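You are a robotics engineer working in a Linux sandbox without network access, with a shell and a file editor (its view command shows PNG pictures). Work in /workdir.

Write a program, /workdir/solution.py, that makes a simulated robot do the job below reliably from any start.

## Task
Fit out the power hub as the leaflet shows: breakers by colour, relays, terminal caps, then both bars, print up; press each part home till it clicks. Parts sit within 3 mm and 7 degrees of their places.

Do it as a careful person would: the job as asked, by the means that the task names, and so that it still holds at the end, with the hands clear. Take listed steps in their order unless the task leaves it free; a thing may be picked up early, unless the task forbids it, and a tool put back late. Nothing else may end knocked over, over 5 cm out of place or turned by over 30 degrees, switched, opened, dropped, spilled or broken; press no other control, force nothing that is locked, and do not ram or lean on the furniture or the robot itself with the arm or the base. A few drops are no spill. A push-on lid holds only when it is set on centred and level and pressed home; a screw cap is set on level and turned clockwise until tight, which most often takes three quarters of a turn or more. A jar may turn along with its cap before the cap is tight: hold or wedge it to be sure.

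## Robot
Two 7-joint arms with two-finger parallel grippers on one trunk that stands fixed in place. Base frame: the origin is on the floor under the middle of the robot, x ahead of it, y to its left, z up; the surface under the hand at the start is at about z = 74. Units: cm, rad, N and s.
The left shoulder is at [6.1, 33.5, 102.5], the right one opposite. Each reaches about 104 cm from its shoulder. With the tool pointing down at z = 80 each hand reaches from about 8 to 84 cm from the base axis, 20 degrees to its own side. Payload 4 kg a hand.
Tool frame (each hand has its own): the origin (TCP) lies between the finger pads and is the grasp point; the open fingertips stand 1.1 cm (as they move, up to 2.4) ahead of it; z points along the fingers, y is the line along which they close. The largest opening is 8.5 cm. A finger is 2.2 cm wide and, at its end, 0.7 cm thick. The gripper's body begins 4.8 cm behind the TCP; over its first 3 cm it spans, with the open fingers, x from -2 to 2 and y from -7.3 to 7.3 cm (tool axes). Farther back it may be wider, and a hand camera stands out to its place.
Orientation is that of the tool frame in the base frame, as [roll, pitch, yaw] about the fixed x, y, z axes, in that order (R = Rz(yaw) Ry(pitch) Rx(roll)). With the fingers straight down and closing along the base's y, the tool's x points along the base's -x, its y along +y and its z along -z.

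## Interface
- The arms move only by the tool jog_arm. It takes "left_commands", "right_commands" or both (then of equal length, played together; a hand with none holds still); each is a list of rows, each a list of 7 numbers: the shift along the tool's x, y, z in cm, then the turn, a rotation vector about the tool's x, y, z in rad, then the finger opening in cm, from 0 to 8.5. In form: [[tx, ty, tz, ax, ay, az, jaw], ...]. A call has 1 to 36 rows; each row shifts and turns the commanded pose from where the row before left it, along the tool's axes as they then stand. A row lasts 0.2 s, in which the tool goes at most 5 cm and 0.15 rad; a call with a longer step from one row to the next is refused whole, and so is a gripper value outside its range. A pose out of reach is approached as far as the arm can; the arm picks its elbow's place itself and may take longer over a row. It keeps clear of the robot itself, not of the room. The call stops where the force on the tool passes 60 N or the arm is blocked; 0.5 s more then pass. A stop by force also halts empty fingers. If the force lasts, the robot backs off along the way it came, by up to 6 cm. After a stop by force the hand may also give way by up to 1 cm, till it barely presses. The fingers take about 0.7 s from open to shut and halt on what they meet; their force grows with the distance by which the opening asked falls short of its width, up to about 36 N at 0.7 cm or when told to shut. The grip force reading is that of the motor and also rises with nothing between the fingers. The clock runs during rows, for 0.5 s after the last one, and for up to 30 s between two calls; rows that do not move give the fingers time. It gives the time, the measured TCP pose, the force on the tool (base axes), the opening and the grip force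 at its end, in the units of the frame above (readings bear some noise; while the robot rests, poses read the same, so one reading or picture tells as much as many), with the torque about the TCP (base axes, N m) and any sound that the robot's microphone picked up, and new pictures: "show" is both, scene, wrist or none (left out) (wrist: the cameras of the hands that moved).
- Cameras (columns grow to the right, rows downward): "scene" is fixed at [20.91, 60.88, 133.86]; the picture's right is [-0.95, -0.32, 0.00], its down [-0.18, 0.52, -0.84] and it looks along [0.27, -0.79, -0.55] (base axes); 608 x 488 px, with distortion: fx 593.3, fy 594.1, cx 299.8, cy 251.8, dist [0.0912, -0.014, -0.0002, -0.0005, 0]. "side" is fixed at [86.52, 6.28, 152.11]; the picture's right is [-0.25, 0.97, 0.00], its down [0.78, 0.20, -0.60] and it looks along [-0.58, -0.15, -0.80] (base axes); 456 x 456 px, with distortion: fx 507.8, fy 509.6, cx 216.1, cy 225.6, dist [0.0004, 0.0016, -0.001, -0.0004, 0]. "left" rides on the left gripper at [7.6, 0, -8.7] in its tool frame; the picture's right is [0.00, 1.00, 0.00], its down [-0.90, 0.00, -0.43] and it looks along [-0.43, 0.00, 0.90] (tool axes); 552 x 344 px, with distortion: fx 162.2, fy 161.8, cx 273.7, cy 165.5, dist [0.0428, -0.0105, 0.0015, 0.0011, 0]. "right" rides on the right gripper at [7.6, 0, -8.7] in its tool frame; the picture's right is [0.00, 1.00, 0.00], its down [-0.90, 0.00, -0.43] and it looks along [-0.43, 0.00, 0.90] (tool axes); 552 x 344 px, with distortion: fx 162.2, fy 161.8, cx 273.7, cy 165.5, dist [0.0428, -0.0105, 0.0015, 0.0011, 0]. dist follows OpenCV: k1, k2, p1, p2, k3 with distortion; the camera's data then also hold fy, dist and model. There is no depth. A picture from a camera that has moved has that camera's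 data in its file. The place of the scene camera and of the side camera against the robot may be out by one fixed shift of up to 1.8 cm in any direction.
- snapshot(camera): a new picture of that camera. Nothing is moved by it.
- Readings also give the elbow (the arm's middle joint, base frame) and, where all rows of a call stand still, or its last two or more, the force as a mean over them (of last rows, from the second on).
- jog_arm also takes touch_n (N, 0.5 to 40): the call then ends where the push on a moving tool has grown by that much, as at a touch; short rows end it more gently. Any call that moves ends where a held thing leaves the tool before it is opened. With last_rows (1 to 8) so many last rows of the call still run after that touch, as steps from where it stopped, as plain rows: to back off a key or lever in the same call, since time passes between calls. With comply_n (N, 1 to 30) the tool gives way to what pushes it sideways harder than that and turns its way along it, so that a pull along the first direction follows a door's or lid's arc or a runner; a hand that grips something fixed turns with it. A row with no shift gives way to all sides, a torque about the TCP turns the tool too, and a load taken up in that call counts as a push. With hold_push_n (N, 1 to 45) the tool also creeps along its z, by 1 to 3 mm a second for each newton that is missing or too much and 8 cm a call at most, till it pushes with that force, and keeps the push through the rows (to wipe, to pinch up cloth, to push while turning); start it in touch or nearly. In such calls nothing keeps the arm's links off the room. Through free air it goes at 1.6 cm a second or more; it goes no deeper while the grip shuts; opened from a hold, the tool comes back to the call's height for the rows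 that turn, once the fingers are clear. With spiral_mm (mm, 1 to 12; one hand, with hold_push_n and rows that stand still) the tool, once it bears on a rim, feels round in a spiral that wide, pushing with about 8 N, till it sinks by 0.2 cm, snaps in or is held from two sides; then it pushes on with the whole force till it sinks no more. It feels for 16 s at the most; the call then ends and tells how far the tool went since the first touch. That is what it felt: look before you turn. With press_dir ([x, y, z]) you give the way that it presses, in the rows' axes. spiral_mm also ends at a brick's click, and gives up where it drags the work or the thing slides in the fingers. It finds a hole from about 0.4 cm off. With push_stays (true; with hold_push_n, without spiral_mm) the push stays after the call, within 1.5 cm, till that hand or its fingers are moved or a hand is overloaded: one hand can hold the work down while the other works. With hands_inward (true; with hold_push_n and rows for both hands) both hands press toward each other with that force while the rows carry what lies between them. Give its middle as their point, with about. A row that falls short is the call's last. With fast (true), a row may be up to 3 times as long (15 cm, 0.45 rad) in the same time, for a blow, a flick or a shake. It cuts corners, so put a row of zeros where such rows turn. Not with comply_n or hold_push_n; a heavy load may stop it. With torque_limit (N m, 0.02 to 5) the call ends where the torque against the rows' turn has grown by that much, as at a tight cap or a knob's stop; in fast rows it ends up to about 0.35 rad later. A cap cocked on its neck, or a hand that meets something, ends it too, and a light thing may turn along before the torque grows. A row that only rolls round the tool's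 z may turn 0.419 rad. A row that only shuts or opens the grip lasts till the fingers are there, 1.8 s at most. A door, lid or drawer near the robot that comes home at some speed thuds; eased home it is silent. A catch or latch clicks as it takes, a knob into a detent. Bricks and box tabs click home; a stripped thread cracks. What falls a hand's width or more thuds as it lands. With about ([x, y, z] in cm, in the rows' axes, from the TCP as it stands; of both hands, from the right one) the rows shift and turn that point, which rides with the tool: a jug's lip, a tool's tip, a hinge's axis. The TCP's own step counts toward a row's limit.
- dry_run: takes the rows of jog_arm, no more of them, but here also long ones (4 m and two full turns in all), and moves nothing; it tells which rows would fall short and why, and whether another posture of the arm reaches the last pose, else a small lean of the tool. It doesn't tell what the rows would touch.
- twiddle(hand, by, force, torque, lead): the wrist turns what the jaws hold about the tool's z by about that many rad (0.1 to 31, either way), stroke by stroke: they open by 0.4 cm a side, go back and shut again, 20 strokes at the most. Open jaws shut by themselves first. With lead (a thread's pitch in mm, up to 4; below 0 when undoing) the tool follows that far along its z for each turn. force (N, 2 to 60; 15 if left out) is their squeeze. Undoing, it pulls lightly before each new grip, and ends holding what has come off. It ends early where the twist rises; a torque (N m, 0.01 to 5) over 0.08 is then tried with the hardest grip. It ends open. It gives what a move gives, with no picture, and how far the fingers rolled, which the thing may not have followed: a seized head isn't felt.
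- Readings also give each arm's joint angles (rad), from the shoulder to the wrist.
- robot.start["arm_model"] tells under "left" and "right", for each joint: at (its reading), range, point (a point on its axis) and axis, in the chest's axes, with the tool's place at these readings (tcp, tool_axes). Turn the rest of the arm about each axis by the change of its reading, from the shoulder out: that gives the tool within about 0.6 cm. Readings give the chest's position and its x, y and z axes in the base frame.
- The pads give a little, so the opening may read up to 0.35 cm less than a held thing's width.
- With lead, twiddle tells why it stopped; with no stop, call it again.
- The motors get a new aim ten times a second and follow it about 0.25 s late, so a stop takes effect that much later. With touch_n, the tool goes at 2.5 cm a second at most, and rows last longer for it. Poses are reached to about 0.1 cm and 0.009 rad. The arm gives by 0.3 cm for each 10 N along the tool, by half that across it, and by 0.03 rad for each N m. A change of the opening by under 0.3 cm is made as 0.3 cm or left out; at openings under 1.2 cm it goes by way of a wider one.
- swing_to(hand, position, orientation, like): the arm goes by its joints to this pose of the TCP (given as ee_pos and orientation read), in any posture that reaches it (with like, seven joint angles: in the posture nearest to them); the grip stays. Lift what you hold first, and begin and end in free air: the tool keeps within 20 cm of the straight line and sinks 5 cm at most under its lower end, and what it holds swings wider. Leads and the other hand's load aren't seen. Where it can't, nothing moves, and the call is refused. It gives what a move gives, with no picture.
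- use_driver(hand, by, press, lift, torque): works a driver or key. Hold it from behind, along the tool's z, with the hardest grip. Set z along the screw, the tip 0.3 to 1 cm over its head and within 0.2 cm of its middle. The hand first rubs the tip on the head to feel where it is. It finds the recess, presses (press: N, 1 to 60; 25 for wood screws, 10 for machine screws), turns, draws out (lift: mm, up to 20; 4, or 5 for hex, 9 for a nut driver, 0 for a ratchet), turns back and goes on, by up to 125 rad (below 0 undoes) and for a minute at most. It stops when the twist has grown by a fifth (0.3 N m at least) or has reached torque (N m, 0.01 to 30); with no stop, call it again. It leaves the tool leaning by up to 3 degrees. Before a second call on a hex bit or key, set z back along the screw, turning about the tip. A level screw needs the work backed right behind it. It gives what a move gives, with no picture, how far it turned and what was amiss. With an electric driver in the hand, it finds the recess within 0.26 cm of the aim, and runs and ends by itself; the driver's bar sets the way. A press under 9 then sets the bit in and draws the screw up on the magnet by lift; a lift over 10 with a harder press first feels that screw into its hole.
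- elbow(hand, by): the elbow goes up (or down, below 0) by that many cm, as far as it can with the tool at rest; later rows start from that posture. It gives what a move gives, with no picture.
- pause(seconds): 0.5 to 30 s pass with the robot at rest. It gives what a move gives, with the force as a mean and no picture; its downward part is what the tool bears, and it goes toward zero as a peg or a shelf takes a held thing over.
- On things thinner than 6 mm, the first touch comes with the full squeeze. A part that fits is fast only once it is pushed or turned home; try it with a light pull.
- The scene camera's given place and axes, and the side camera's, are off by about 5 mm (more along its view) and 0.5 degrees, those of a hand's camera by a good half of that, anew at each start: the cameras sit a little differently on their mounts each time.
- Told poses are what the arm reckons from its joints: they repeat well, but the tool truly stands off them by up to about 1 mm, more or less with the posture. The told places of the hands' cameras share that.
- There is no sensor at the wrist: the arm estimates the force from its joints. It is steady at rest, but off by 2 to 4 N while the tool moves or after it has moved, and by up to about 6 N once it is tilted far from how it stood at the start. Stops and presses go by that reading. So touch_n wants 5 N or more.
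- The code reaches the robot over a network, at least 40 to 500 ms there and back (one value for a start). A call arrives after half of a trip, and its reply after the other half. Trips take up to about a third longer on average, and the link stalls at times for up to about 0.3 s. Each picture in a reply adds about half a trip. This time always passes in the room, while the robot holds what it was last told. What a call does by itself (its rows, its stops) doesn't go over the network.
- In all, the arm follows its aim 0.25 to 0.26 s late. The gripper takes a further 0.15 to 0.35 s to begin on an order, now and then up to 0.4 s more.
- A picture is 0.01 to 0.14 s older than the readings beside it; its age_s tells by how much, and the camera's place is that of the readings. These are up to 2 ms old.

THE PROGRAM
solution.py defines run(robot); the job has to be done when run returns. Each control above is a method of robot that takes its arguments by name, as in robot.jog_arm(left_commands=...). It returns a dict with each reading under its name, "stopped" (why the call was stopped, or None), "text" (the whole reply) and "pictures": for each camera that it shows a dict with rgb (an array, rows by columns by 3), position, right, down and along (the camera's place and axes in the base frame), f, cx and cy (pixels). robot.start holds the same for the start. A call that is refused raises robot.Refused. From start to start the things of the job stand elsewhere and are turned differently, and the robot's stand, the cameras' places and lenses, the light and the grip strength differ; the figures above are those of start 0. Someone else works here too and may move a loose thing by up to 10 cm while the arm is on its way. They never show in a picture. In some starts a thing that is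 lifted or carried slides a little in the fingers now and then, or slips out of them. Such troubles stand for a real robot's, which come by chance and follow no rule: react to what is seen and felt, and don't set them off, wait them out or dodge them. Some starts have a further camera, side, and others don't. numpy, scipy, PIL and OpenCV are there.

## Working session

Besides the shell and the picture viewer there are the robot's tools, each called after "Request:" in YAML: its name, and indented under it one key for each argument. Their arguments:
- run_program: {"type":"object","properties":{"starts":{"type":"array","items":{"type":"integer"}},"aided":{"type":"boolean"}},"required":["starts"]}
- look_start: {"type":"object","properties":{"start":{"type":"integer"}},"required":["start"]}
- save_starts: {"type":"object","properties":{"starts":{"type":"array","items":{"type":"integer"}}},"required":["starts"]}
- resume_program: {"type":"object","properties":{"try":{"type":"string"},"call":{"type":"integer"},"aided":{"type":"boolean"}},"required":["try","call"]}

Start 0 reads:
clock: 0.0
left_ee_pos: [44.74, 10.56, 106.58]
left_orientation: [-3.141, 0.0, 3.142]
left_contact_force: [0.0, 0.0, 0.0]
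left_ft_torque: [0.0, -0.01, 0.0]
left_finger_gap: 8.51
left_gripper_force: 0.1
left_joint angles: [0.209, 0.372, -0.469, 1.377, 0.168, 1.433, 2.468]
left_elbow: [20.81, 30.49, 141.8]
right_ee_pos: [47.21, -26.88, 109.41]
right_orientation: [3.141, 0.002, 3.142]
right_contact_force: [0.0, 0.0, 0.0]
right_ft_torque: [-0.01, 0.0, 0.02]
right_finger_gap: 8.51
right_gripper_force: 0.1
right_joint angles: [-0.62, 0.515, -1.286, 1.389, 0.494, 1.592, 2.527]
right_elbow: [21.9, -45.51, 139.41]
chest position: [0.01, -0.01, 102.49]
chest axes: [[1.0, 0.0004, 0.0], [-0.0004, 1.0, 0.0], [0.0, 0.0, 1.0]]
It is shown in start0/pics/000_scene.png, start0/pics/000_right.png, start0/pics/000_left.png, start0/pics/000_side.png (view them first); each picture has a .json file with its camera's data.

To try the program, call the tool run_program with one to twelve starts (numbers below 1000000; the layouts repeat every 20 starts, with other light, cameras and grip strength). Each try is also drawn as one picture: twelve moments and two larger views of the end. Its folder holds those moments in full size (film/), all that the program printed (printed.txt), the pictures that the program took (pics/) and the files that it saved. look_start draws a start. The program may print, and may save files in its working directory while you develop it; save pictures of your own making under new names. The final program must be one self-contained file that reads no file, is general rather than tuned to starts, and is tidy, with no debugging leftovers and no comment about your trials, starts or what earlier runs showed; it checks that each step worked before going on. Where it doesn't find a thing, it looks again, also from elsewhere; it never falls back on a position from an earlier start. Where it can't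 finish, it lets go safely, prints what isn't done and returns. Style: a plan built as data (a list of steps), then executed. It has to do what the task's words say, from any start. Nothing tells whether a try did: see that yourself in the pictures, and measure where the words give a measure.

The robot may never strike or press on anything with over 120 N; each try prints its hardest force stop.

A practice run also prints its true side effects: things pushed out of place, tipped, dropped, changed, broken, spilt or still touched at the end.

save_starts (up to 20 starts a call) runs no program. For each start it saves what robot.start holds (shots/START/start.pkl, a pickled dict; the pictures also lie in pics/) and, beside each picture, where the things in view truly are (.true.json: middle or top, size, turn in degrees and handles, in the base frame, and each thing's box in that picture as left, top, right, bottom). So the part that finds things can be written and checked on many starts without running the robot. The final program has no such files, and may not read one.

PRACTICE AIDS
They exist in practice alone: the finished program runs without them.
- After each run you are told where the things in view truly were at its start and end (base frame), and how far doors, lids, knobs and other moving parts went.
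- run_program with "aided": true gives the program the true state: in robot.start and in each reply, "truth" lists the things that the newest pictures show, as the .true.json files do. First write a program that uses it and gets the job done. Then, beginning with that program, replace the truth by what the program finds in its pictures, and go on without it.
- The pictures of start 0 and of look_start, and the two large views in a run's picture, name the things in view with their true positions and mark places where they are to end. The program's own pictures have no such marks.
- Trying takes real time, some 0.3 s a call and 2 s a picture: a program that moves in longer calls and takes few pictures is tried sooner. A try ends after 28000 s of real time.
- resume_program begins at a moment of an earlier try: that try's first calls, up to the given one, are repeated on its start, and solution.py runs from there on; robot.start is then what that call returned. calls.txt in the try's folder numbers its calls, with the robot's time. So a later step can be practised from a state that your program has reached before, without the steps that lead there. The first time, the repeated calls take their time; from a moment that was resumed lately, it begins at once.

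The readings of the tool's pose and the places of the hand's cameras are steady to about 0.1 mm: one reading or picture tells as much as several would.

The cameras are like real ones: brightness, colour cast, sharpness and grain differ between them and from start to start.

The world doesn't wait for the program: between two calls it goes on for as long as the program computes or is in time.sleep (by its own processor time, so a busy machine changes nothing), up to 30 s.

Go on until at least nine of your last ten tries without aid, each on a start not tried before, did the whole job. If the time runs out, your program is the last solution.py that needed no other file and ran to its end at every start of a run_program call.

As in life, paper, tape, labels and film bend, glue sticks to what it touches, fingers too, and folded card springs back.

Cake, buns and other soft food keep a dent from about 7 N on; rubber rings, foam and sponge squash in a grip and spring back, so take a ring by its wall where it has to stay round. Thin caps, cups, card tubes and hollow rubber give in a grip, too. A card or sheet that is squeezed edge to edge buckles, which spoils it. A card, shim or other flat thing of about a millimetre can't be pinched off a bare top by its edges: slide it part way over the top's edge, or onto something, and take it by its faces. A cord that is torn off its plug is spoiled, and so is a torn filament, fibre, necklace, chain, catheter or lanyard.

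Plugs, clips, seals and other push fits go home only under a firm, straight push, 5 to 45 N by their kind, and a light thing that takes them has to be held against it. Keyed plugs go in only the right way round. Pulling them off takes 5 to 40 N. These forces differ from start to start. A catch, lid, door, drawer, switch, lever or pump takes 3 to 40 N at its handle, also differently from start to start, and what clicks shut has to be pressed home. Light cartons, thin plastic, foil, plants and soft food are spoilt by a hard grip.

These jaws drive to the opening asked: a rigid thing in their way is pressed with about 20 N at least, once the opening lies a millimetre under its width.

```bash
cd /workdir; ls -laR . | head -100; nproc; free -g; python3 -V
```

```text
.:
total 16
drwxr-xr-x  4 agent agent 4096 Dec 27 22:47 .
drwxr-xr-x 22 root  root  4096 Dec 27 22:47 ..
drwxr-xr-x  2 agent agent 4096 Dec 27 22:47 pics
drwxr-xr-x  3 agent agent 4096 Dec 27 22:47 start0

./pics:
total 8
drwxr-xr-x 2 agent agent 4096 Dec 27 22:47 .
drwxr-xr-x 4 agent agent 4096 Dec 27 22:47 ..

./start0:
total 12
drwxr-xr-x 3 agent agent 4096 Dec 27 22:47 .
drwxr-xr-x 4 agent agent 4096 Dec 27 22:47 ..
drwxr-xr-x 2 agent agent 4096 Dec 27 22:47 pics

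./start0/pics:
total 1412
drwxr-xr-x 2 agent agent   4096 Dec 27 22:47 .
drwxr-xr-x 3 agent agent   4096 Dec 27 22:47 ..
-rw-r--r-- 1 agent agent    269 Jan  1  1970 000_left.json
-rw-r--r-- 1 agent agent 307848 Jan  1  1970 000_left.png
-rw-r--r-- 1 agent agent    272 Jan  1  1970 000_right.json
-rw-r--r-- 1 agent agent 289498 Jan  1  1970 000_right.png
-rw-r--r-- 1 agent agent    276 Jan  1  1970 000_scene.json
-rw-r--r-- 1 agent agent 466641 Jan  1  1970 000_scene.png
-rw-r--r-- 1 agent agent    272 Jan  1  1970 000_side.json
-rw-r--r-- 1 agent agent 348337 Jan  1  1970 000_side.png
2
               total        used        free      shared  buff/cache   available
Mem:               3           0           3           0           0           3
Swap:              0           0           0
Python 3.13.15
```

View /workdir/start0/pics/000_scene.png

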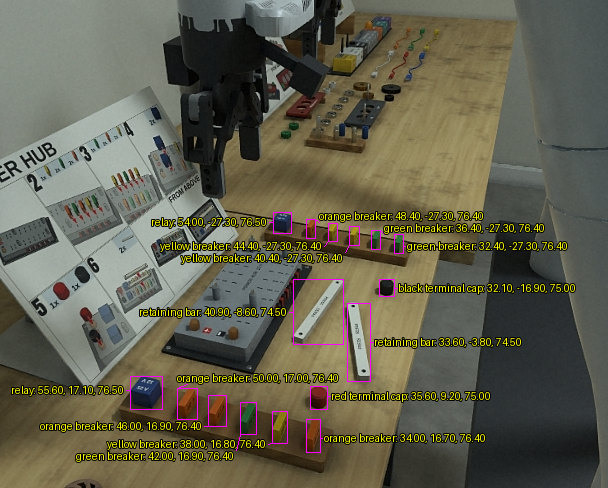

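View /workdir/start0/pics/000_right.png

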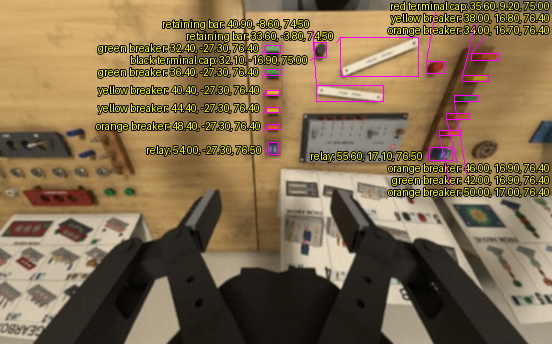

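View /workdir/start0/pics/000_left.png

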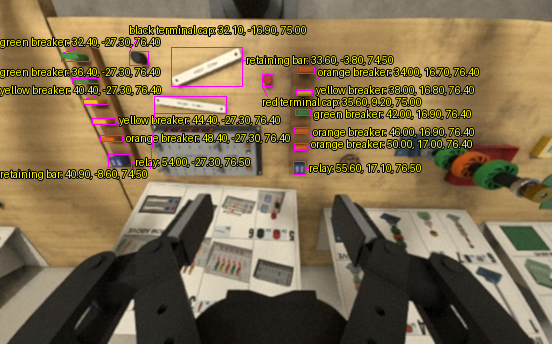

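View /workdir/start0/pics/000_side.png

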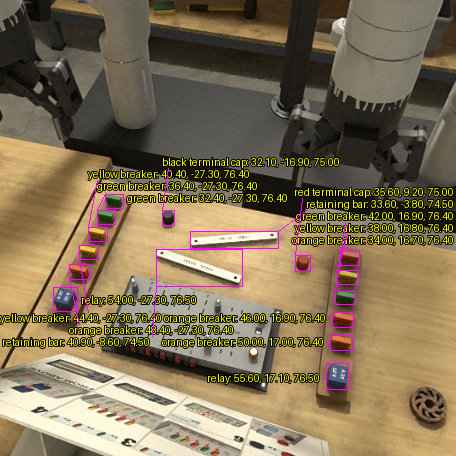

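Request:
save_starts:
  starts: [0,1,2,3,4,5,6,7,8,9,10,11,12,13,14,15,16,17,18,19]

```text
shots/0: start.pkl, pics/000_scene.true.json, pics/000_right.true.json, pics/000_left.true.json, pics/000_side.true.json
shots/1: start.pkl, pics/000_scene.true.json, pics/000_right.true.json, pics/000_left.true.json, pics/000_side.true.json
shots/2: start.pkl, pics/000_scene.true.json, pics/000_right.true.json, pics/000_left.true.json, pics/000_side.true.json
shots/3: start.pkl, pics/000_scene.true.json, pics/000_right.true.json, pics/000_left.true.json, pics/000_side.true.json
shots/4: start.pkl, pics/000_scene.true.json, pics/000_right.true.json, pics/000_left.true.json, pics/000_side.true.json
shots/5: start.pkl, pics/000_scene.true.json, pics/000_right.true.json, pics/000_left.true.json, pics/000_side.true.json
shots/6: start.pkl, pics/000_scene.true.json, pics/000_right.true.json, pics/000_left.true.json, pics/000_side.true.json
shots/7: start.pkl, pics/000_scene.true.json, pics/000_right.true.json, pics/000_left.true.json, pics/000_side.true.json
shots/8: start.pkl, pics/000_scene.true.json, pics/000_right.true.json, pics/000_left.true.json, pics/000_side.true.json
shots/9: start.pkl, pics/000_scene.true.json, pics/000_right.true.json, pics/000_left.true.json, pics/000_side.true.json
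shots/10: start.pkl, pics/000_scene.true.json, pics/000_right.true.json, pics/000_left.true.json, pics/000_side.true.json
shots/11: start.pkl, pics/000_scene.true.json, pics/000_right.true.json, pics/000_left.true.json, pics/000_side.true.json
shots/12: start.pkl, pics/000_scene.true.json, pics/000_right.true.json, pics/000_left.true.json, pics/000_side.true.json
shots/13: start.pkl, pics/000_scene.true.json, pics/000_right.true.json, pics/000_left.true.json, pics/000_side.true.json
shots/14: start.pkl, pics/000_scene.true.json, pics/000_right.true.json, pics/000_left.true.json, pics/000_side.true.json
shots/15: start.pkl, pics/000_scene.true.json, pics/000_right.true.json, pics/000_left.true.json, pics/000_side.true.json
shots/16: start.pkl, pics/000_scene.true.json, pics/000_right.true.json, pics/000_left.true.json, pics/000_side.true.json
shots/17: start.pkl, pics/000_scene.true.json, pics/000_right.true.json, pics/000_left.true.json, pics/000_side.true.json
shots/18: start.pkl, pics/000_scene.true.json, pics/000_right.true.json, pics/000_left.true.json, pics/000_side.true.json
shots/19: start.pkl, pics/000_scene.true.json, pics/000_right.true.json, pics/000_left.true.json, pics/000_side.true.json
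```

```bash
cd /workdir; cat start0/pics/*.json; ls -R shots | head -40; pip list 2>/dev/null
```

```text
{"position": [37.15, 10.47, 115.27], "right": [-0.0022, 1.0, 0.0018], "down": [0.9033, 0.0012, 0.429], "along": [0.429, 0.0026, -0.9033], "f": 162.2, "cx": 273.7, "cy": 165.5, "fy": 161.8, "dist": [0.0428, -0.0105, 0.0015, 0.0011, 0], "model": "radial", "age_s": 0.093}{"position": [39.45, -26.94, 118.13], "right": [-0.0023, 1.0, 0.0015], "down": [0.9026, 0.0014, 0.4304], "along": [0.4304, 0.0024, -0.9026], "f": 162.2, "cx": 273.7, "cy": 165.5, "fy": 161.8, "dist": [0.0428, -0.0105, 0.0015, 0.0011, 0], "model": "radial", "age_s": 0.092}{"position": [20.91, 60.88, 133.86], "right": [-0.9458, -0.3248, 0.0], "down": [-0.1779, 0.5179, -0.8368], "along": [0.2718, -0.7914, -0.5476], "f": 593.3, "cx": 299.8, "cy": 251.8, "fy": 594.1, "dist": [0.0912, -0.014, -0.0002, -0.0005, 0], "model": "radial", "age_s": 0.084}{"position": [86.52, 6.28, 152.11], "right": [-0.2502, 0.9682, 0.0], "down": [0.7776, 0.201, -0.5958], "along": [-0.5768, -0.1491, -0.8031], "f": 507.8, "cx": 216.1, "cy": 225.6, "fy": 509.6, "dist": [0.0004, 0.0016, -0.001, -0.0004, 0], "model": "radial", "age_s": 0.107}shots:
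0
1
10
11
12
13
14
15
16
17
18
19
2
3
4
5
6
7
8
9

shots/0:
pics
start.pkl

shots/0/pics:
000_left.json
000_left.png
000_left.true.json
000_right.json
000_right.png
000_right.true.json
000_scene.json
000_scene.png
000_scene.true.json
000_side.json
000_side.png
000_side.true.json
```

```bash
cd /workdir; cat shots/0/pics/000_side.true.json; echo; python3 -c "
import pickle,numpy as np
s=pickle.load(open('shots/0/start.pkl','rb'))
for k,v in s.items():
    if k=='pictures':
        for c,p in v.items(): print(c,{a:(b if a!='rgb' else b.shape) for a,b in p.items()})
    else: print(k,':',v)
import cv2,scipy,PIL; print(cv2.__version__,scipy.__version__,np.__version__)
"; python3 -c "import matplotlib" ; python3 -c "import numba"; python3 -c "import torch"; which gcc g++
```

```text
{"time_s": 0.0, "things": [{"name": "relay", "centre": [55.6, 17.1, 76.5], "size": [2.6, 2.6, 3.7], "yaw": 1.0, "tilt": 0, "foot_top_z": [74.7, 78.4], "box": [326, 363, 348, 389]}, {"name": "relay", "centre": [54.0, -27.3, 76.5], "size": [2.6, 2.6, 3.7], "yaw": 0.0, "tilt": 0, "foot_top_z": [74.7, 78.4], "box": [53, 287, 77, 311]}, {"name": "orange breaker", "centre": [46.0, 16.9, 76.4], "size": [0.9, 2.9, 3.4], "yaw": 1.0, "tilt": 0, "foot_top_z": [74.7, 78.1], "box": [332, 312, 353, 327]}, {"name": "green breaker", "centre": [36.4, -27.3, 76.4], "size": [0.9, 2.9, 3.4], "yaw": 0.0, "tilt": 0, "foot_top_z": [74.7, 78.1], "box": [97, 210, 115, 224]}, {"name": "orange breaker", "centre": [34.0, 16.7, 76.4], "size": [0.9, 2.9, 3.4], "yaw": 1.0, "tilt": 0, "foot_top_z": [74.7, 78.1], "box": [340, 250, 359, 265]}, {"name": "yellow breaker", "centre": [44.4, -27.3, 76.4], "size": [0.9, 2.9, 3.4], "yaw": 0.0, "tilt": 0, "foot_top_z": [74.7, 78.1], "box": [79, 245, 98, 259]}, {"name": "green breaker",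 "centre": [32.4, -27.3, 76.4], "size": [0.9, 2.9, 3.4], "yaw": 0.0, "tilt": 0, "foot_top_z": [74.7, 78.1], "box": [105, 194, 123, 208]}, {"name": "yellow breaker", "centre": [38.0, 16.8, 76.4], "size": [0.9, 2.9, 3.4], "yaw": 1.0, "tilt": 0, "foot_top_z": [74.7, 78.1], "box": [337, 270, 358, 284]}, {"name": "orange breaker", "centre": [48.4, -27.3, 76.4], "size": [0.9, 2.9, 3.4], "yaw": 0.0, "tilt": 0, "foot_top_z": [74.7, 78.1], "box": [69, 264, 89, 279]}, {"name": "green breaker", "centre": [42.0, 16.9, 76.4], "size": [0.9, 2.9, 3.4], "yaw": 1.0, "tilt": 0, "foot_top_z": [74.7, 78.1], "box": [335, 291, 355, 304]}, {"name": "orange breaker", "centre": [50.0, 17.0, 76.4], "size": [0.9, 2.9, 3.4], "yaw": 1.0, "tilt": 0, "foot_top_z": [74.7, 78.1], "box": [330, 335, 352, 350]}, {"name": "yellow breaker", "centre": [40.4, -27.3, 76.4], "size": [0.9, 2.9, 3.4], "yaw": 0.0, "tilt": 0, "foot_top_z": [74.7, 78.1], "box": [88, 227, 107, 241]}, {"name": "black terminal cap", "centre": [32.1, -16.9, 75.0], "size": [2.2, 2.2, 2.0], "yaw": 157.0, "tilt": 0, "foot_top_z": [74.0, 76.0], "box": [162, 210, 174, 225]}, {"name": "retaining bar", "centre": [33.6, -3.8, 74.5], "size": [15.8, 1.6, 1.0], "yaw": -70.0, "tilt": 0, "foot_top_z": [74.0, 75.0], "box": [190, 231, 278, 248]}, {"name": "red terminal cap", "centre": [35.6, 9.2, 75.0], "size": [2.2, 2.2, 2.0], "yaw": -86.0, "tilt": 0, "foot_top_z": [74.0, 76.0], "box": [295, 255, 310, 271]}, {"name": "retaining bar", "centre": [40.9, -8.6, 74.5], "size": [15.8, 1.6, 1.0], "yaw": -97.0, "tilt": 0, "foot_top_z": [74.0, 75.0], "box": [156, 249, 242, 286]}]}
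stopped : None
text : clock: 0.0
left_ee_pos: [44.74, 10.56, 106.58]
left_orientation: [-3.141, 0.0, 3.142]
left_contact_force: [0.0, 0.0, 0.0]
left_ft_torque: [0.0, -0.01, 0.0]
left_finger_gap: 8.51
left_gripper_force: 0.1
left_joint angles: [0.209, 0.372, -0.469, 1.377, 0.168, 1.433, 2.468]
left_elbow: [20.81, 30.49, 141.8]
right_ee_pos: [47.21, -26.88, 109.41]
right_orientation: [3.141, 0.002, 3.142]
right_contact_force: [0.0, 0.0, 0.0]
right_ft_torque: [-0.01, 0.0, 0.02]
right_finger_gap: 8.51
right_gripper_force: 0.1
right_joint angles: [-0.62, 0.515, -1.286, 1.389, 0.494, 1.592, 2.527]
right_elbow: [21.9, -45.51, 139.41]
chest position: [0.01, -0.01, 102.49]
chest axes: [[1.0, 0.0004, 0.0], [-0.0004, 1.0, 0.0], [0.0, 0.0, 1.0]]
clock : 0.0
left_ee_pos : [44.74, 10.56, 106.58]
left_orientation : [-3.141, 0.0, 3.142]
left_contact_force : [0.0, 0.0, 0.0]
left_ft_torque : [0.0, -0.01, 0.0]
left_finger_gap : 8.51
left_gripper_force : 0.1
left_joint angles : [0.209, 0.372, -0.469, 1.377, 0.168, 1.433, 2.468]
left_elbow : [20.81, 30.49, 141.8]
right_ee_pos : [47.21, -26.88, 109.41]
right_orientation : [3.141, 0.002, 3.142]
right_contact_force : [0.0, 0.0, 0.0]
right_ft_torque : [-0.01, 0.0, 0.02]
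right_finger_gap : 8.51
right_gripper_force : 0.1
right_joint angles : [-0.62, 0.515, -1.286, 1.389, 0.494, 1.592, 2.527]
right_elbow : [21.9, -45.51, 139.41]
chest position : [0.01, -0.01, 102.49]
chest axes : [[1.0, 0.0004, 0.0], [-0.0004, 1.0, 0.0], [0.0, 0.0, 1.0]]
scene {'position': array([ 20.91,  60.88, 133.86]), 'right': array([-0.9458, -0.3248,  0.    ]), 'down': array([-0.1779,  0.5179, -0.8368]), 'along': array([ 0.2718, -0.7914, -0.5476]), 'f': 593.3, 'cx': 299.8, 'cy': 251.8, 'fy': 594.1, 'dist': array([ 0.0912, -0.014 , -0.0002, -0.0005,  0.    ]), 'model': 'radial', 'age_s': 0.084, 'rgb': (488, 608, 3)}
right {'position': array([ 39.45, -26.94, 118.13]), 'right': array([-0.0023,  1.    ,  0.0015]), 'down': array([0.9026, 0.0014, 0.4304]), 'along': array([ 0.4304,  0.0024, -0.9026]), 'f': 162.2, 'cx': 273.7, 'cy': 165.5, 'fy': 161.8, 'dist': array([ 0.0428, -0.0105,  0.0015,  0.0011,  0.    ]), 'model': 'radial', 'age_s': 0.092, 'rgb': (344, 552, 3)}
left {'position': array([ 37.15,  10.47, 115.27]), 'right': array([-0.0022,  1.    ,  0.0018]), 'down': array([0.9033, 0.0012, 0.429 ]), 'along': array([ 0.429 ,  0.0026, -0.9033]), 'f': 162.2, 'cx': 273.7, 'cy': 165.5, 'fy': 161.8, 'dist': array([ 0.0428, -0.0105,  0.0015,  0.0011,  0.    ]), 'model': 'radial', 'age_s': 0.093, 'rgb': (344, 552, 3)}
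side {'position': array([ 86.52,   6.28, 152.11]), 'right': array([-0.2502,  0.9682,  0.    ]), 'down': array([ 0.7776,  0.201 , -0.5958]), 'along': array([-0.5768, -0.1491, -0.8031]), 'f': 507.8, 'cx': 216.1, 'cy': 225.6, 'fy': 509.6, 'dist': array([ 0.0004,  0.0016, -0.001 , -0.0004,  0.    ]), 'model': 'radial', 'age_s': 0.107, 'rgb': (456, 456, 3)}
arm_model : {'left': {'at': [0.20874, 0.37263, -0.47002, 1.37672, 0.1672, 1.43257, 2.4672], 'range': [[-3.05433, 3.05433], [-2.19911, 2.19911], [-3.05433, 3.05433], [0.03491, 2.53073], [-3.05433, 3.05433], [-2.04204, 2.04204], [-3.05433, 3.05433]], 'point': [[6.0, 33.0, -12.84], [6.11, 33.53, 0.0], [13.74, 32.56, 19.59], [20.85, 30.48, 39.29], [36.59, 17.09, 36.51], [44.78, 10.53, 35.04], [44.75, 10.53, 18.29]], 'axis': [[0.0, 0.0, -1.0], [0.2072, 0.9783, 0.0], [0.3561, -0.0754, 0.9314], [0.5974, 0.7848, -0.1648], [0.7738, -0.6181, -0.1388], [0.6241, 0.7813, -0.0001], [-0.0008, 0.0005, -1.0]], 'slides': [False, False, False, False, False, False, False], 'tcp': [44.74, 10.53, 4.09], 'tool_axes': [[-1.0, -0.0004, 0.0008], [-0.0004, 1.0, 0.0005], [-0.0008, 0.0005, -1.0]]}, 'right': {'at': [-0.61959, 0.5154, -1.28631, 1.38858, 0.49306, 1.59139, 2.52654], 'range': [[-3.05433, 3.05433], [-2.19911, 2.19911], [-3.05433, 3.05433], [0.03491, 2.53073], [-3.05433, 3.05433], [-2.04204, 2.04204], [-3.05433, 3.05433]], 'point': [[6.0, -33.0, -12.84], [5.69, -33.44, 0.0], [13.76, -39.98, 18.31], [21.87, -45.55, 36.91], [38.56, -33.06, 37.66], [47.19, -26.93, 37.89], [47.2, -26.91, 21.15]], 'axis': [[0.0, 0.0, 1.0], [0.5808, 0.8141, 0.0], [-0.4012, 0.2862, -0.8701], [-0.5169, 0.7135, 0.473], [-0.8164, -0.5771, -0.0216], [-0.5772, 0.8166, -0.0002], [-0.0009, -0.0004, 1.0]], 'slides': [False, False, False, False, False, False, False], 'tcp':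 [47.21, -26.91, 6.94], 'tool_axes': [[-1.0, -0.0003, -0.0009], [-0.0003, 1.0, 0.0004], [0.0009, 0.0004, -1.0]]}}
4.12.0 1.16.1 2.3.5Traceback (most recent call last):
  File "<string>", line 1, in <module>
    import matplotlib
ModuleNotFoundError: No module named 'matplotlib'
Traceback (most recent call last):
  File "<string>", line 1, in <module>
    import numba
ModuleNotFoundError: No module named 'numba'
Traceback (most recent call last):
  File "<string>", line 1, in <module>
    import torch
ModuleNotFoundError: No module named 'torch'
which: no gcc in (/usr/local/sbin:/usr/local/bin:/usr/sbin:/usr/bin:/sbin:/bin)
which: no g++ in (/usr/local/sbin:/usr/local/bin:/usr/sbin:/usr/bin:/sbin:/bin)
```

```bash
cd /workdir; mkdir -p v dev; cat > dev/mont.py <<'E'
import cv2,sys,numpy as np
def mont(ims,cols,out=None,scale=1):
    h=max(i.shape[0] for i in ims);w=max(i.shape[1] for i in ims)
    rows=(len(ims)+cols-1)//cols
    M=np.zeros((rows*h,cols*w,3),np.uint8)
    for k,i in enumerate(ims):
        if i.ndim==2: i=np.dstack([i]*3)
        M[k//cols*h:k//cols*h+i.shape[0],k%cols*w:k%cols*w+i.shape[1]]=i
    if scale!=1: M=cv2.resize(M,None,fx=scale,fy=scale,interpolation=cv2.INTER_CUBIC if scale>1 else cv2.INTER_AREA)
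    if out: cv2.imwrite(out,M)
    return M
if __name__=='__main__':
    out=sys.argv[1];cols=int(sys.argv[2]);sc=float(sys.argv[3])
    ims=[]
    for f in sys.argv[4:]:
        i=cv2.imread(f); cv2.putText(i,'/'.join(f.split('/')[-3:]),(3,12),0,.4,(0,255,255),1); ims.append(i)
    mont(ims,cols,out,sc)
E
python3 dev/mont.py v/a.png 3 1 shots/{0,1,2,3,4,5}/pics/000_scene.png
python3 -c "
import json,pickle
for s in range(20):
    p=pickle.load(open(f'shots/{s}/start.pkl','rb'))
    T={}
    for c in p['pictures']:
        for t in json.load(open(f'shots/{s}/pics/000_{c}.true.json'))['things']: T[tuple(t['centre'])]=t
    print(s,p['left_ee_pos'],p['right_ee_pos'],{c:(v['rgb'].shape[:2],round(v['f'])) for c,v in p['pictures'].items()}, p['pictures']['scene']['position'])
    print('   ','; '.join(f\"{t['name'][:3]}{t['name'].split()[-1][:3]} {t['centre'][0]},{t['centre'][1]},{t['centre'][2]} {t['yaw']:.0f}\" for t in sorted(T.values(),key=lambda t:(t['name'].split()[-1],t['centre'][1]>0,t['centre'][0]))))
"
```

```text
0 [44.74, 10.56, 106.58] [47.21, -26.88, 109.41] {'scene': ((488, 608), 593), 'right': ((344, 552), 162), 'left': ((344, 552), 162), 'side': ((456, 456), 508)} [ 20.91  60.88 133.86]
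    retbar 33.6,-3.8,74.5 -70; retbar 40.9,-8.6,74.5 -97; grebre 32.4,-27.3,76.4 0; grebre 36.4,-27.3,76.4 0; yelbre 40.4,-27.3,76.4 0; yelbre 44.4,-27.3,76.4 0; orabre 48.4,-27.3,76.4 0; orabre 34.0,16.7,76.4 1; yelbre 38.0,16.8,76.4 1; grebre 42.0,16.9,76.4 1; orabre 46.0,16.9,76.4 1; orabre 50.0,17.0,76.4 1; blacap 32.1,-16.9,75.0 157; redcap 35.6,9.2,75.0 -86; relrel 54.0,-27.3,76.5 0; relrel 55.6,17.1,76.5 1
1 [51.48, 17.37, 103.41] [41.54, -19.66, 110.15] {'scene': ((488, 608), 508), 'right': ((344, 552), 162), 'left': ((344, 552), 162), 'side': ((456, 456), 640)} [ 83.64 -31.59 151.54]
    retbar 42.2,-1.3,74.5 -85; retbar 35.2,0.1,74.5 -98; grebre 34.4,-21.7,76.4 7; grebre 38.4,-21.2,76.4 7; yelbre 42.4,-20.8,76.4 7; yelbre 46.3,-20.3,76.4 7; orabre 50.3,-19.9,76.4 7; orabre 36.3,28.1,76.4 -24; yelbre 40.0,26.5,76.4 -24; grebre 43.6,24.8,76.4 -24; orabre 47.3,23.2,76.4 -24; orabre 50.9,21.6,76.4 -24; blacap 30.1,-5.8,75.0 31; redcap 29.6,1.0,75.0 -83; relrel 55.9,-19.2,76.5 7; relrel 56.0,19.3,76.5 -24
2 [44.73, 10.58, 106.5] [43.0, -33.22, 108.28] {'scene': ((488, 608), 474), 'right': ((344, 552), 162), 'left': ((344, 552), 162), 'side': ((456, 456), 512)} [ 76.48  18.43 158.45]
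    retbar 31.5,-3.8,74.5 -62; retbar 41.0,-4.2,74.5 -98; grebre 33.0,-26.6,76.4 -1; grebre 37.0,-26.7,76.4 -1; yelbre 41.0,-26.8,76.4 -1; yelbre 45.0,-26.8,76.4 -1; orabre 49.0,-26.9,76.4 -1; orabre 32.6,13.8,76.4 5; yelbre 36.6,14.2,76.4 5; grebre 40.6,14.6,76.4 5; orabre 44.6,14.9,76.4 5; orabre 48.6,15.3,76.4 5; blacap 32.5,-19.5,75.0 -44; redcap 36.3,6.2,75.0 -93; relrel 54.6,-27.0,76.5 -1; relrel 54.1,15.8,76.5 5
3 [48.01, 25.49, 100.79] [42.46, -17.7, 111.1] {'scene': ((488, 608), 540), 'right': ((344, 552), 162), 'left': ((344, 552), 162), 'side': ((456, 456), 500)} [ 34.35 -66.58 130.96]
    retbar 33.5,-1.5,74.5 -94; retbar 40.9,1.4,74.5 -79; grebre 31.6,-17.8,76.4 5; grebre 35.5,-17.4,76.4 5; yelbre 39.5,-17.1,76.4 5; yelbre 43.5,-16.7,76.4 5; orabre 47.5,-16.3,76.4 5; orabre 31.5,26.3,76.4 -5; yelbre 35.4,26.0,76.4 -5; grebre 39.4,25.6,76.4 -5; orabre 43.4,25.2,76.4 -5; orabre 47.4,24.9,76.4 -5; blacap 29.2,-3.5,75.0 176; redcap 37.2,15.0,75.0 -2; relrel 53.1,-15.8,76.5 5; relrel 53.0,24.3,76.5 -5
4 [50.69, 29.78, 100.95] [44.14, -12.98, 106.12] {'scene': ((488, 608), 540), 'right': ((344, 552), 162), 'left': ((344, 552), 162), 'side': ((456, 456), 465)} [ 65.94 -39.53 154.44]
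    retbar 33.7,3.5,74.5 -91; retbar 37.2,7.8,74.5 89; grebre 36.9,-10.9,76.4 -16; grebre 40.7,-12.0,76.4 -16; yelbre 44.6,-13.1,76.4 -16; yelbre 48.4,-14.2,76.4 -16; orabre 52.3,-15.3,76.4 -16; orabre 31.4,31.0,76.4 -17; yelbre 35.2,29.8,76.4 -17; grebre 39.1,28.7,76.4 -17; orabre 42.9,27.5,76.4 -17; orabre 46.7,26.4,76.4 -17; blacap 29.7,-10.1,75.0 -134; redcap 32.5,15.9,75.0 -82; relrel 57.6,-16.9,76.5 -16; relrel 52.1,24.8,76.5 -17
5 [44.31, 12.27, 105.54] [47.85, -32.2, 100.54] {'scene': ((488, 608), 656), 'right': ((344, 552), 162), 'left': ((344, 552), 162), 'side': ((456, 456), 466)} [-48.14  83.9  187.99]
    retbar 40.2,-8.3,74.5 -87; retbar 45.9,-3.6,74.5 -98; grebre 35.5,-27.5,76.4 6; grebre 39.5,-27.1,76.4 6; yelbre 43.5,-26.7,76.4 6; yelbre 47.5,-26.2,76.4 6; orabre 51.4,-25.8,76.4 6; orabre 43.8,20.5,76.4 -16; yelbre 47.7,19.4,76.4 -16; grebre 51.5,18.3,76.4 -16; orabre 55.3,17.2,76.4 -16; orabre 59.2,16.1,76.4 -16; blacap 33.8,-10.6,75.0 69; redcap 34.8,6.2,75.0 129; relrel 57.0,-25.3,76.5 6; relrel 64.6,14.5,76.5 -16
6 [52.45, 14.18, 103.41] [48.61, -24.43, 105.75] {'scene': ((488, 608), 632), 'right': ((344, 552), 162), 'left': ((344, 552), 162), 'side': ((456, 456), 640)} [ 24.82  62.2  138.9 ]
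    retbar 45.6,-4.7,74.5 -87; retbar 52.0,0.2,74.5 -93; grebre 44.1,-21.5,76.4 4; grebre 48.1,-21.2,76.4 4; yelbre 52.1,-21.0,76.4 4; yelbre 56.1,-20.7,76.4 4; orabre 60.1,-20.5,76.4 4; orabre 43.5,22.2,76.4 -7; yelbre 47.5,21.8,76.4 -7; grebre 51.5,21.3,76.4 -7; orabre 55.4,20.8,76.4 -7; orabre 59.4,20.3,76.4 -7; redcap 39.7,-7.0,75.0 61; blacap 41.3,-12.7,75.0 64; relrel 65.7,-20.1,76.5 4; relrel 65.0,19.6,76.5 -7
7 [51.7, 16.78, 102.02] [47.12, -27.09, 105.55] {'scene': ((488, 608), 588), 'right': ((344, 552), 162), 'left': ((344, 552), 162), 'side': ((456, 456), 470)} [  9.   -35.66 157.49]
    retbar 43.4,-9.8,74.5 -106; retbar 49.4,-3.4,74.5 -84; grebre 43.8,-24.7,76.4 -1; grebre 47.8,-24.8,76.4 -1; yelbre 51.8,-24.8,76.4 -1; yelbre 55.8,-24.9,76.4 -1; orabre 59.8,-24.9,76.4 -1; orabre 43.4,14.4,76.4 6; yelbre 47.4,14.8,76.4 6; grebre 51.4,15.2,76.4 6; orabre 55.4,15.6,76.4 6; orabre 59.3,16.0,76.4 6; blacap 37.3,-9.3,75.0 -145; redcap 40.2,2.0,75.0 -62; relrel 65.4,-25.0,76.5 -1; relrel 64.9,16.6,76.5 6
8 [52.44, 14.34, 103.18] [47.33, -26.77, 103.66] {'scene': ((488, 608), 537), 'right': ((344, 552), 162), 'left': ((344, 552), 162), 'side': ((456, 456), 425)} [ 92.07  37.09 159.97]
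    retbar 56.0,-2.0,74.5 -86; retbar 50.9,0.4,74.5 -92; grebre 49.4,-22.8,76.4 4; grebre 53.4,-22.5,76.4 4; yelbre 57.4,-22.2,76.4 4; yelbre 61.4,-21.9,76.4 4; orabre 65.4,-21.6,76.4 4; orabre 46.3,20.7,76.4 11; yelbre 50.2,21.5,76.4 11; grebre 54.1,22.3,76.4 11; orabre 58.0,23.1,76.4 11; orabre 62.0,23.9,76.4 11; blacap 54.7,-14.4,75.0 -113; redcap 46.6,6.0,75.0 -19; relrel 70.9,-21.2,76.5 4; relrel 67.4,25.0,76.5 11
9 [47.47, 26.59, 106.26] [49.27, -23.06, 101.47] {'scene': ((488, 608), 656), 'right': ((344, 552), 162), 'left': ((344, 552), 162), 'side': ((456, 456), 558)} [ 42.24 104.79 151.54]
    retbar 48.5,-1.5,74.5 -110; retbar 54.5,6.6,74.5 -90; grebre 40.8,-23.4,76.4 11; grebre 44.8,-22.7,76.4 11; yelbre 48.7,-21.9,76.4 11; yelbre 52.6,-21.2,76.4 11; orabre 56.5,-20.4,76.4 11; orabre 46.6,19.6,76.4 6; yelbre 50.6,20.1,76.4 6; grebre 54.6,20.5,76.4 6; orabre 58.5,21.0,76.4 6; orabre 62.5,21.4,76.4 6; blacap 40.2,1.7,75.0 -104; redcap 45.4,11.5,75.0 -53; relrel 62.0,-19.4,76.5 11; relrel 68.1,22.0,76.5 6
10 [43.63, 14.52, 109.76] [50.62, -31.66, 104.18] {'scene': ((488, 608), 606), 'right': ((344, 552), 162), 'left': ((344, 552), 162), 'side': ((456, 456), 604)} [  9.65 -50.66 151.64]
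    retbar 39.7,-7.8,74.5 -81; retbar 31.3,2.0,74.5 -98; grebre 35.6,-22.0,76.4 5; grebre 39.6,-21.6,76.4 5; yelbre 43.5,-21.2,76.4 5; yelbre 47.5,-20.8,76.4 5; orabre 51.5,-20.4,76.4 5; orabre 39.1,18.9,76.4 19; yelbre 42.9,20.2,76.4 19; grebre 46.6,21.5,76.4 19; orabre 50.4,22.8,76.4 19; orabre 54.2,24.1,76.4 19; blacap 29.6,-16.0,75.0 9; redcap 29.9,17.4,75.0 -76; relrel 57.1,-19.9,76.5 5; relrel 59.5,25.9,76.5 19
11 [47.0, 27.21, 109.78] [42.56, -17.36, 111.07] {'scene': ((488, 608), 656), 'right': ((344, 552), 162), 'left': ((344, 552), 162), 'side': ((456, 456), 465)} [ 33.86  93.68 164.94]
    retbar 35.6,6.2,74.5 -91; retbar 44.8,0.4,74.5 -90; grebre 34.7,-17.3,76.4 -3; grebre 38.7,-17.5,76.4 -3; yelbre 42.7,-17.8,76.4 -3; yelbre 46.7,-18.0,76.4 -3; orabre 50.7,-18.3,76.4 -3; orabre 42.7,26.0,76.4 -5; yelbre 46.7,25.7,76.4 -5; grebre 50.7,25.4,76.4 -5; orabre 54.7,25.0,76.4 -5; orabre 58.6,24.7,76.4 -5; blacap 39.6,-9.3,75.0 130; redcap 43.7,17.6,75.0 84; relrel 56.3,-18.6,76.5 -3; relrel 64.2,24.2,76.5 -5
12 [51.23, 18.22, 103.19] [47.16, -27.09, 107.82] {'scene': ((488, 608), 542), 'right': ((344, 552), 162), 'left': ((344, 552), 162), 'side': ((456, 456), 484)} [ 80.56 -53.85 138.97]
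    retbar 40.1,-10.5,74.5 86; retbar 35.7,3.9,74.5 -86; grebre 40.1,-25.5,76.4 -2; grebre 44.1,-25.7,76.4 -2; yelbre 48.1,-25.8,76.4 -2; yelbre 52.1,-26.0,76.4 -2; orabre 56.1,-26.1,76.4 -2; orabre 37.4,16.1,76.4 2; yelbre 41.4,16.2,76.4 2; grebre 45.4,16.3,76.4 2; orabre 49.4,16.5,76.4 2; orabre 53.4,16.6,76.4 2; redcap 43.9,9.7,75.0 117; blacap 46.9,2.0,75.0 27; relrel 61.7,-26.3,76.5 -2; relrel 59.0,16.7,76.5 2
13 [44.17, 12.73, 108.32] [53.96, -34.38, 101.66] {'scene': ((488, 608), 562), 'right': ((344, 552), 162), 'left': ((344, 552), 162), 'side': ((456, 456), 460)} [ 31.39  63.6  137.59]
    retbar 32.9,-9.0,74.5 -100; retbar 40.3,-8.3,74.5 -105; grebre 35.0,-27.5,76.4 9; grebre 38.9,-26.9,76.4 9; yelbre 42.9,-26.3,76.4 9; yelbre 46.8,-25.7,76.4 9; orabre 50.8,-25.1,76.4 9; orabre 36.5,21.2,76.4 -9; yelbre 40.5,20.6,76.4 -9; grebre 44.4,19.9,76.4 -9; orabre 48.4,19.3,76.4 -9; orabre 52.3,18.7,76.4 -9; blacap 28.8,-26.0,75.0 -159; redcap 37.8,5.9,75.0 -152; relrel 56.3,-24.2,76.5 9; relrel 57.8,17.8,76.5 -9
14 [44.49, 11.97, 110.15] [45.35, -29.96, 107.39] {'scene': ((488, 608), 528), 'right': ((344, 552), 162), 'left': ((344, 552), 162), 'side': ((456, 456), 640)} [ 36.89  64.83 134.5 ]
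    retbar 49.2,-7.0,74.5 -96; retbar 41.6,1.5,74.5 -108; grebre 40.6,-25.5,76.4 -8; grebre 44.6,-26.1,76.4 -8; yelbre 48.6,-26.6,76.4 -8; yelbre 52.5,-27.2,76.4 -8; orabre 56.5,-27.7,76.4 -8; orabre 48.5,12.2,76.4 -2; yelbre 52.5,12.1,76.4 -2; grebre 56.5,11.9,76.4 -2; orabre 60.5,11.7,76.4 -2; orabre 64.5,11.6,76.4 -2; blacap 39.3,-13.0,75.0 122; redcap 51.2,5.4,75.0 106; relrel 62.0,-28.5,76.5 -8; relrel 70.1,11.4,76.5 -2
15 [46.71, 27.76, 106.85] [43.71, -14.42, 108.11] {'scene': ((488, 608), 511), 'right': ((344, 552), 162), 'left': ((344, 552), 162), 'side': ((456, 456), 485)} [ 73.54 -31.07 156.49]
    retbar 35.7,3.3,74.5 -68; retbar 43.3,9.6,74.8 -80; grebre 33.1,-16.7,76.4 0; grebre 37.1,-16.7,76.4 0; yelbre 41.1,-16.8,76.4 0; yelbre 45.1,-16.8,76.4 0; orabre 49.1,-16.8,76.4 0; orabre 33.8,24.7,76.4 6; yelbre 37.8,25.1,76.4 6; grebre 41.8,25.5,76.4 6; orabre 45.7,25.9,76.4 6; orabre 49.7,26.4,76.4 6; blacap 36.5,-10.0,75.0 -179; redcap 38.1,13.8,75.0 83; relrel 54.7,-16.9,76.5 0; relrel 55.3,26.9,76.5 6
16 [41.39, 20.11, 110.63] [49.86, -21.53, 101.22] {'scene': ((488, 608), 465), 'right': ((344, 552), 162), 'left': ((344, 552), 162), 'side': ((456, 456), 640)} [ 78.79 -52.69 158.29]
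    retbar 53.5,-6.6,74.5 -98; retbar 61.1,-0.1,74.5 -83; grebre 50.0,-20.7,76.4 -13; grebre 53.9,-21.6,76.4 -13; yelbre 57.8,-22.5,76.4 -13; yelbre 61.7,-23.3,76.4 -13; orabre 65.6,-24.2,76.4 -13; orabre 58.0,16.8,76.4 8; yelbre 62.0,17.3,76.4 8; grebre 65.9,17.9,76.4 8; orabre 69.9,18.4,76.4 8; orabre 73.8,18.9,76.4 8; blacap 48.4,-9.3,75.0 109; redcap 52.1,6.7,75.0 -17; relrel 71.1,-25.5,76.5 -13; relrel 79.4,19.7,76.5 8
17 [51.68, 16.64, 103.2] [44.96, -30.55, 106.45] {'scene': ((488, 608), 551), 'right': ((344, 552), 162), 'left': ((344, 552), 162), 'side': ((456, 456), 451)} [ 96.91 -48.42 142.34]
    retbar 46.6,-12.2,74.5 -97; retbar 56.2,-6.2,74.5 -99; grebre 51.2,-25.7,76.4 -1; grebre 55.2,-25.7,76.4 -1; yelbre 59.2,-25.8,76.4 -1; yelbre 63.2,-25.8,76.4 -1; orabre 67.2,-25.9,76.4 -1; orabre 53.4,16.5,76.4 11; yelbre 57.3,17.3,76.4 11; grebre 61.2,18.1,76.4 11; orabre 65.2,18.9,76.4 11; orabre 69.1,19.7,76.4 11; blacap 52.8,-18.4,75.0 -99; redcap 55.4,9.2,75.0 -83; relrel 72.8,-25.9,76.5 -1; relrel 74.6,20.8,76.5 11
18 [44.33, 12.1, 108.39] [49.59, -36.35, 107.07] {'scene': ((488, 608), 575), 'right': ((344, 552), 162), 'left': ((344, 552), 162), 'side': ((456, 456), 640)} [ 27.15  61.26 134.13]
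    retbar 41.1,-6.9,74.5 104; retbar 51.3,-9.5,74.5 -116; grebre 47.9,-27.3,76.4 0; grebre 51.9,-27.3,76.4 0; yelbre 55.9,-27.3,76.4 0; yelbre 59.9,-27.3,76.4 0; orabre 63.9,-27.3,76.4 0; orabre 45.9,14.6,76.4 7; yelbre 49.9,15.1,76.4 7; grebre 53.8,15.5,76.4 7; orabre 57.8,16.0,76.4 7; orabre 61.8,16.4,76.4 7; blacap 41.0,-26.2,75.0 -170; redcap 47.8,3.7,75.0 137; relrel 69.5,-27.3,76.5 0; relrel 67.3,17.1,76.5 7
19 [46.7, 27.81, 105.59] [44.41, -12.01, 108.79] {'scene': ((488, 608), 652), 'right': ((344, 552), 162), 'left': ((344, 552), 162), 'side': ((456, 456), 476)} [ -2.23 -21.73 150.98]
    retbar 49.3,-0.3,74.5 -97; retbar 44.1,6.8,74.5 -89; grebre 42.4,-17.2,76.4 4; grebre 46.4,-16.9,76.4 4; yelbre 50.4,-16.6,76.4 4; yelbre 54.4,-16.4,76.4 4; orabre 58.4,-16.1,76.4 4; orabre 45.8,31.9,76.4 -25; yelbre 49.4,30.3,76.4 -25; grebre 53.1,28.6,76.4 -25; orabre 56.7,26.9,76.4 -25; orabre 60.3,25.3,76.4 -25; redcap 39.5,24.8,75.0 -109; blacap 40.4,1.5,75.0 96; relrel 64.0,-15.7,76.5 4; relrel 65.4,22.9,76.5 -25
```

View /workdir/v/a.png

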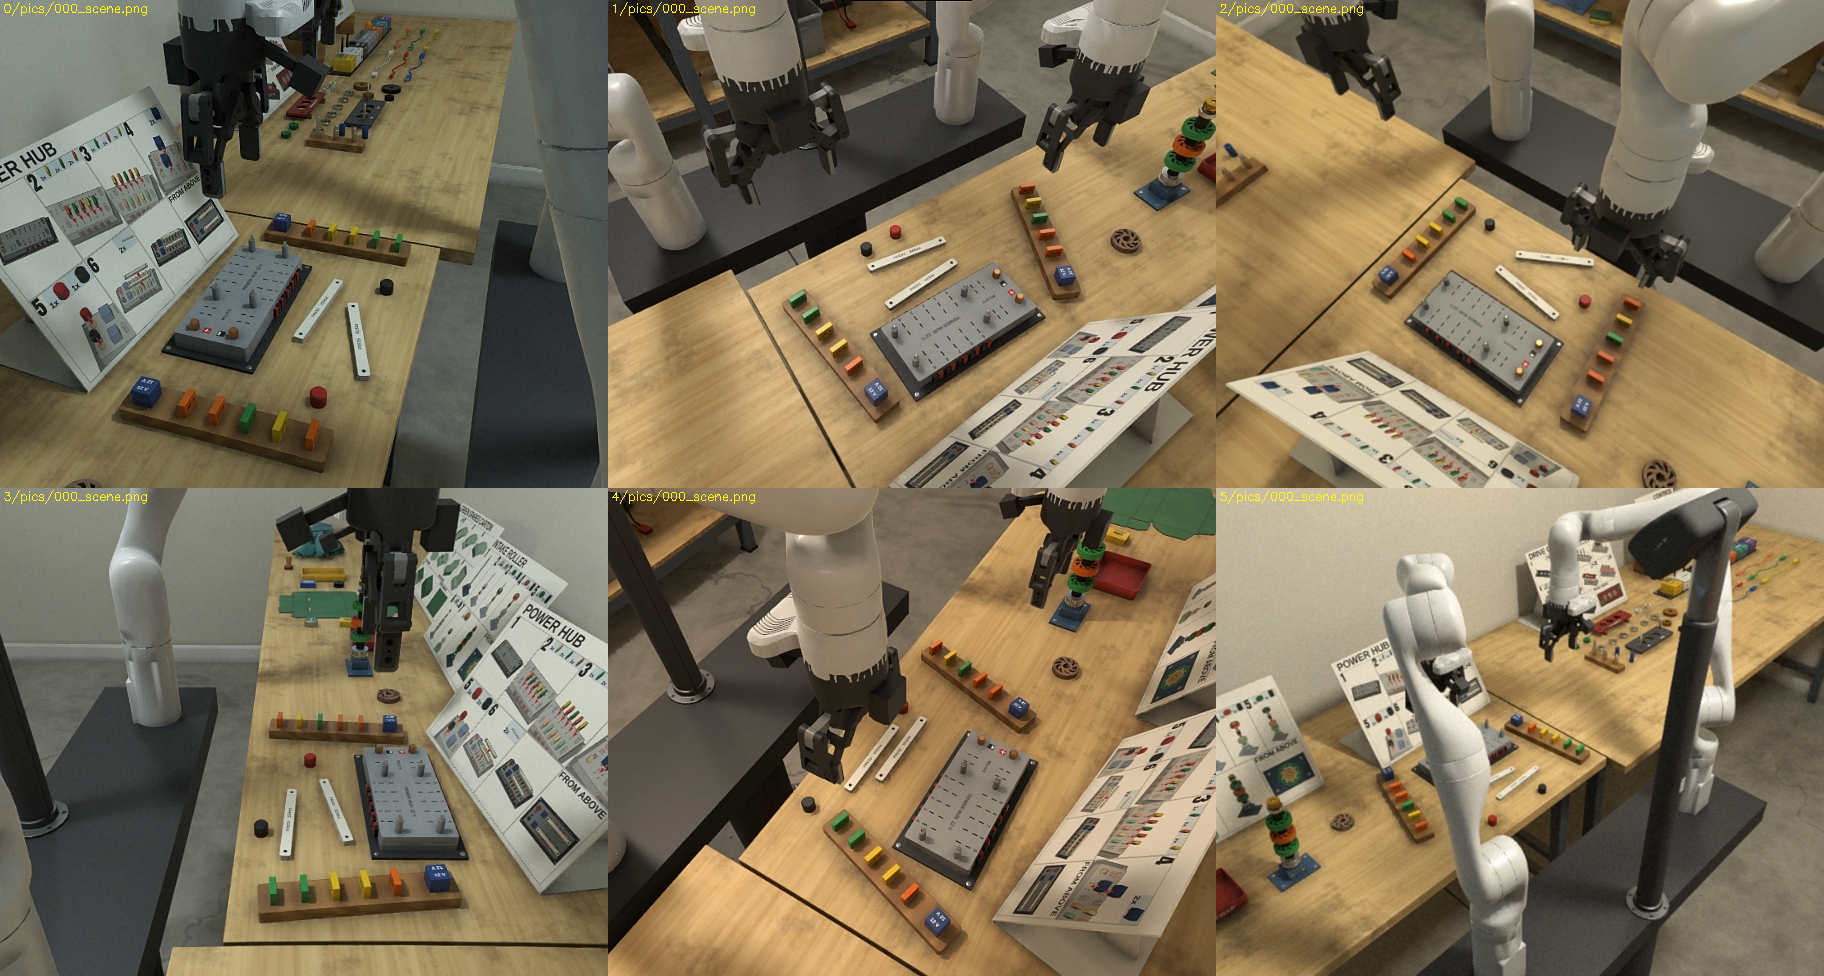

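```bash
cd /workdir; python3 dev/mont.py v/a.png 3 1 shots/{6,7,8,9,10,11}/pics/000_scene.png;  python3 dev/mont.py v/b.png 4 1 shots/{12,13,14,15,16,17,18,19}/pics/000_scene.png
```

```text
(no output)
```

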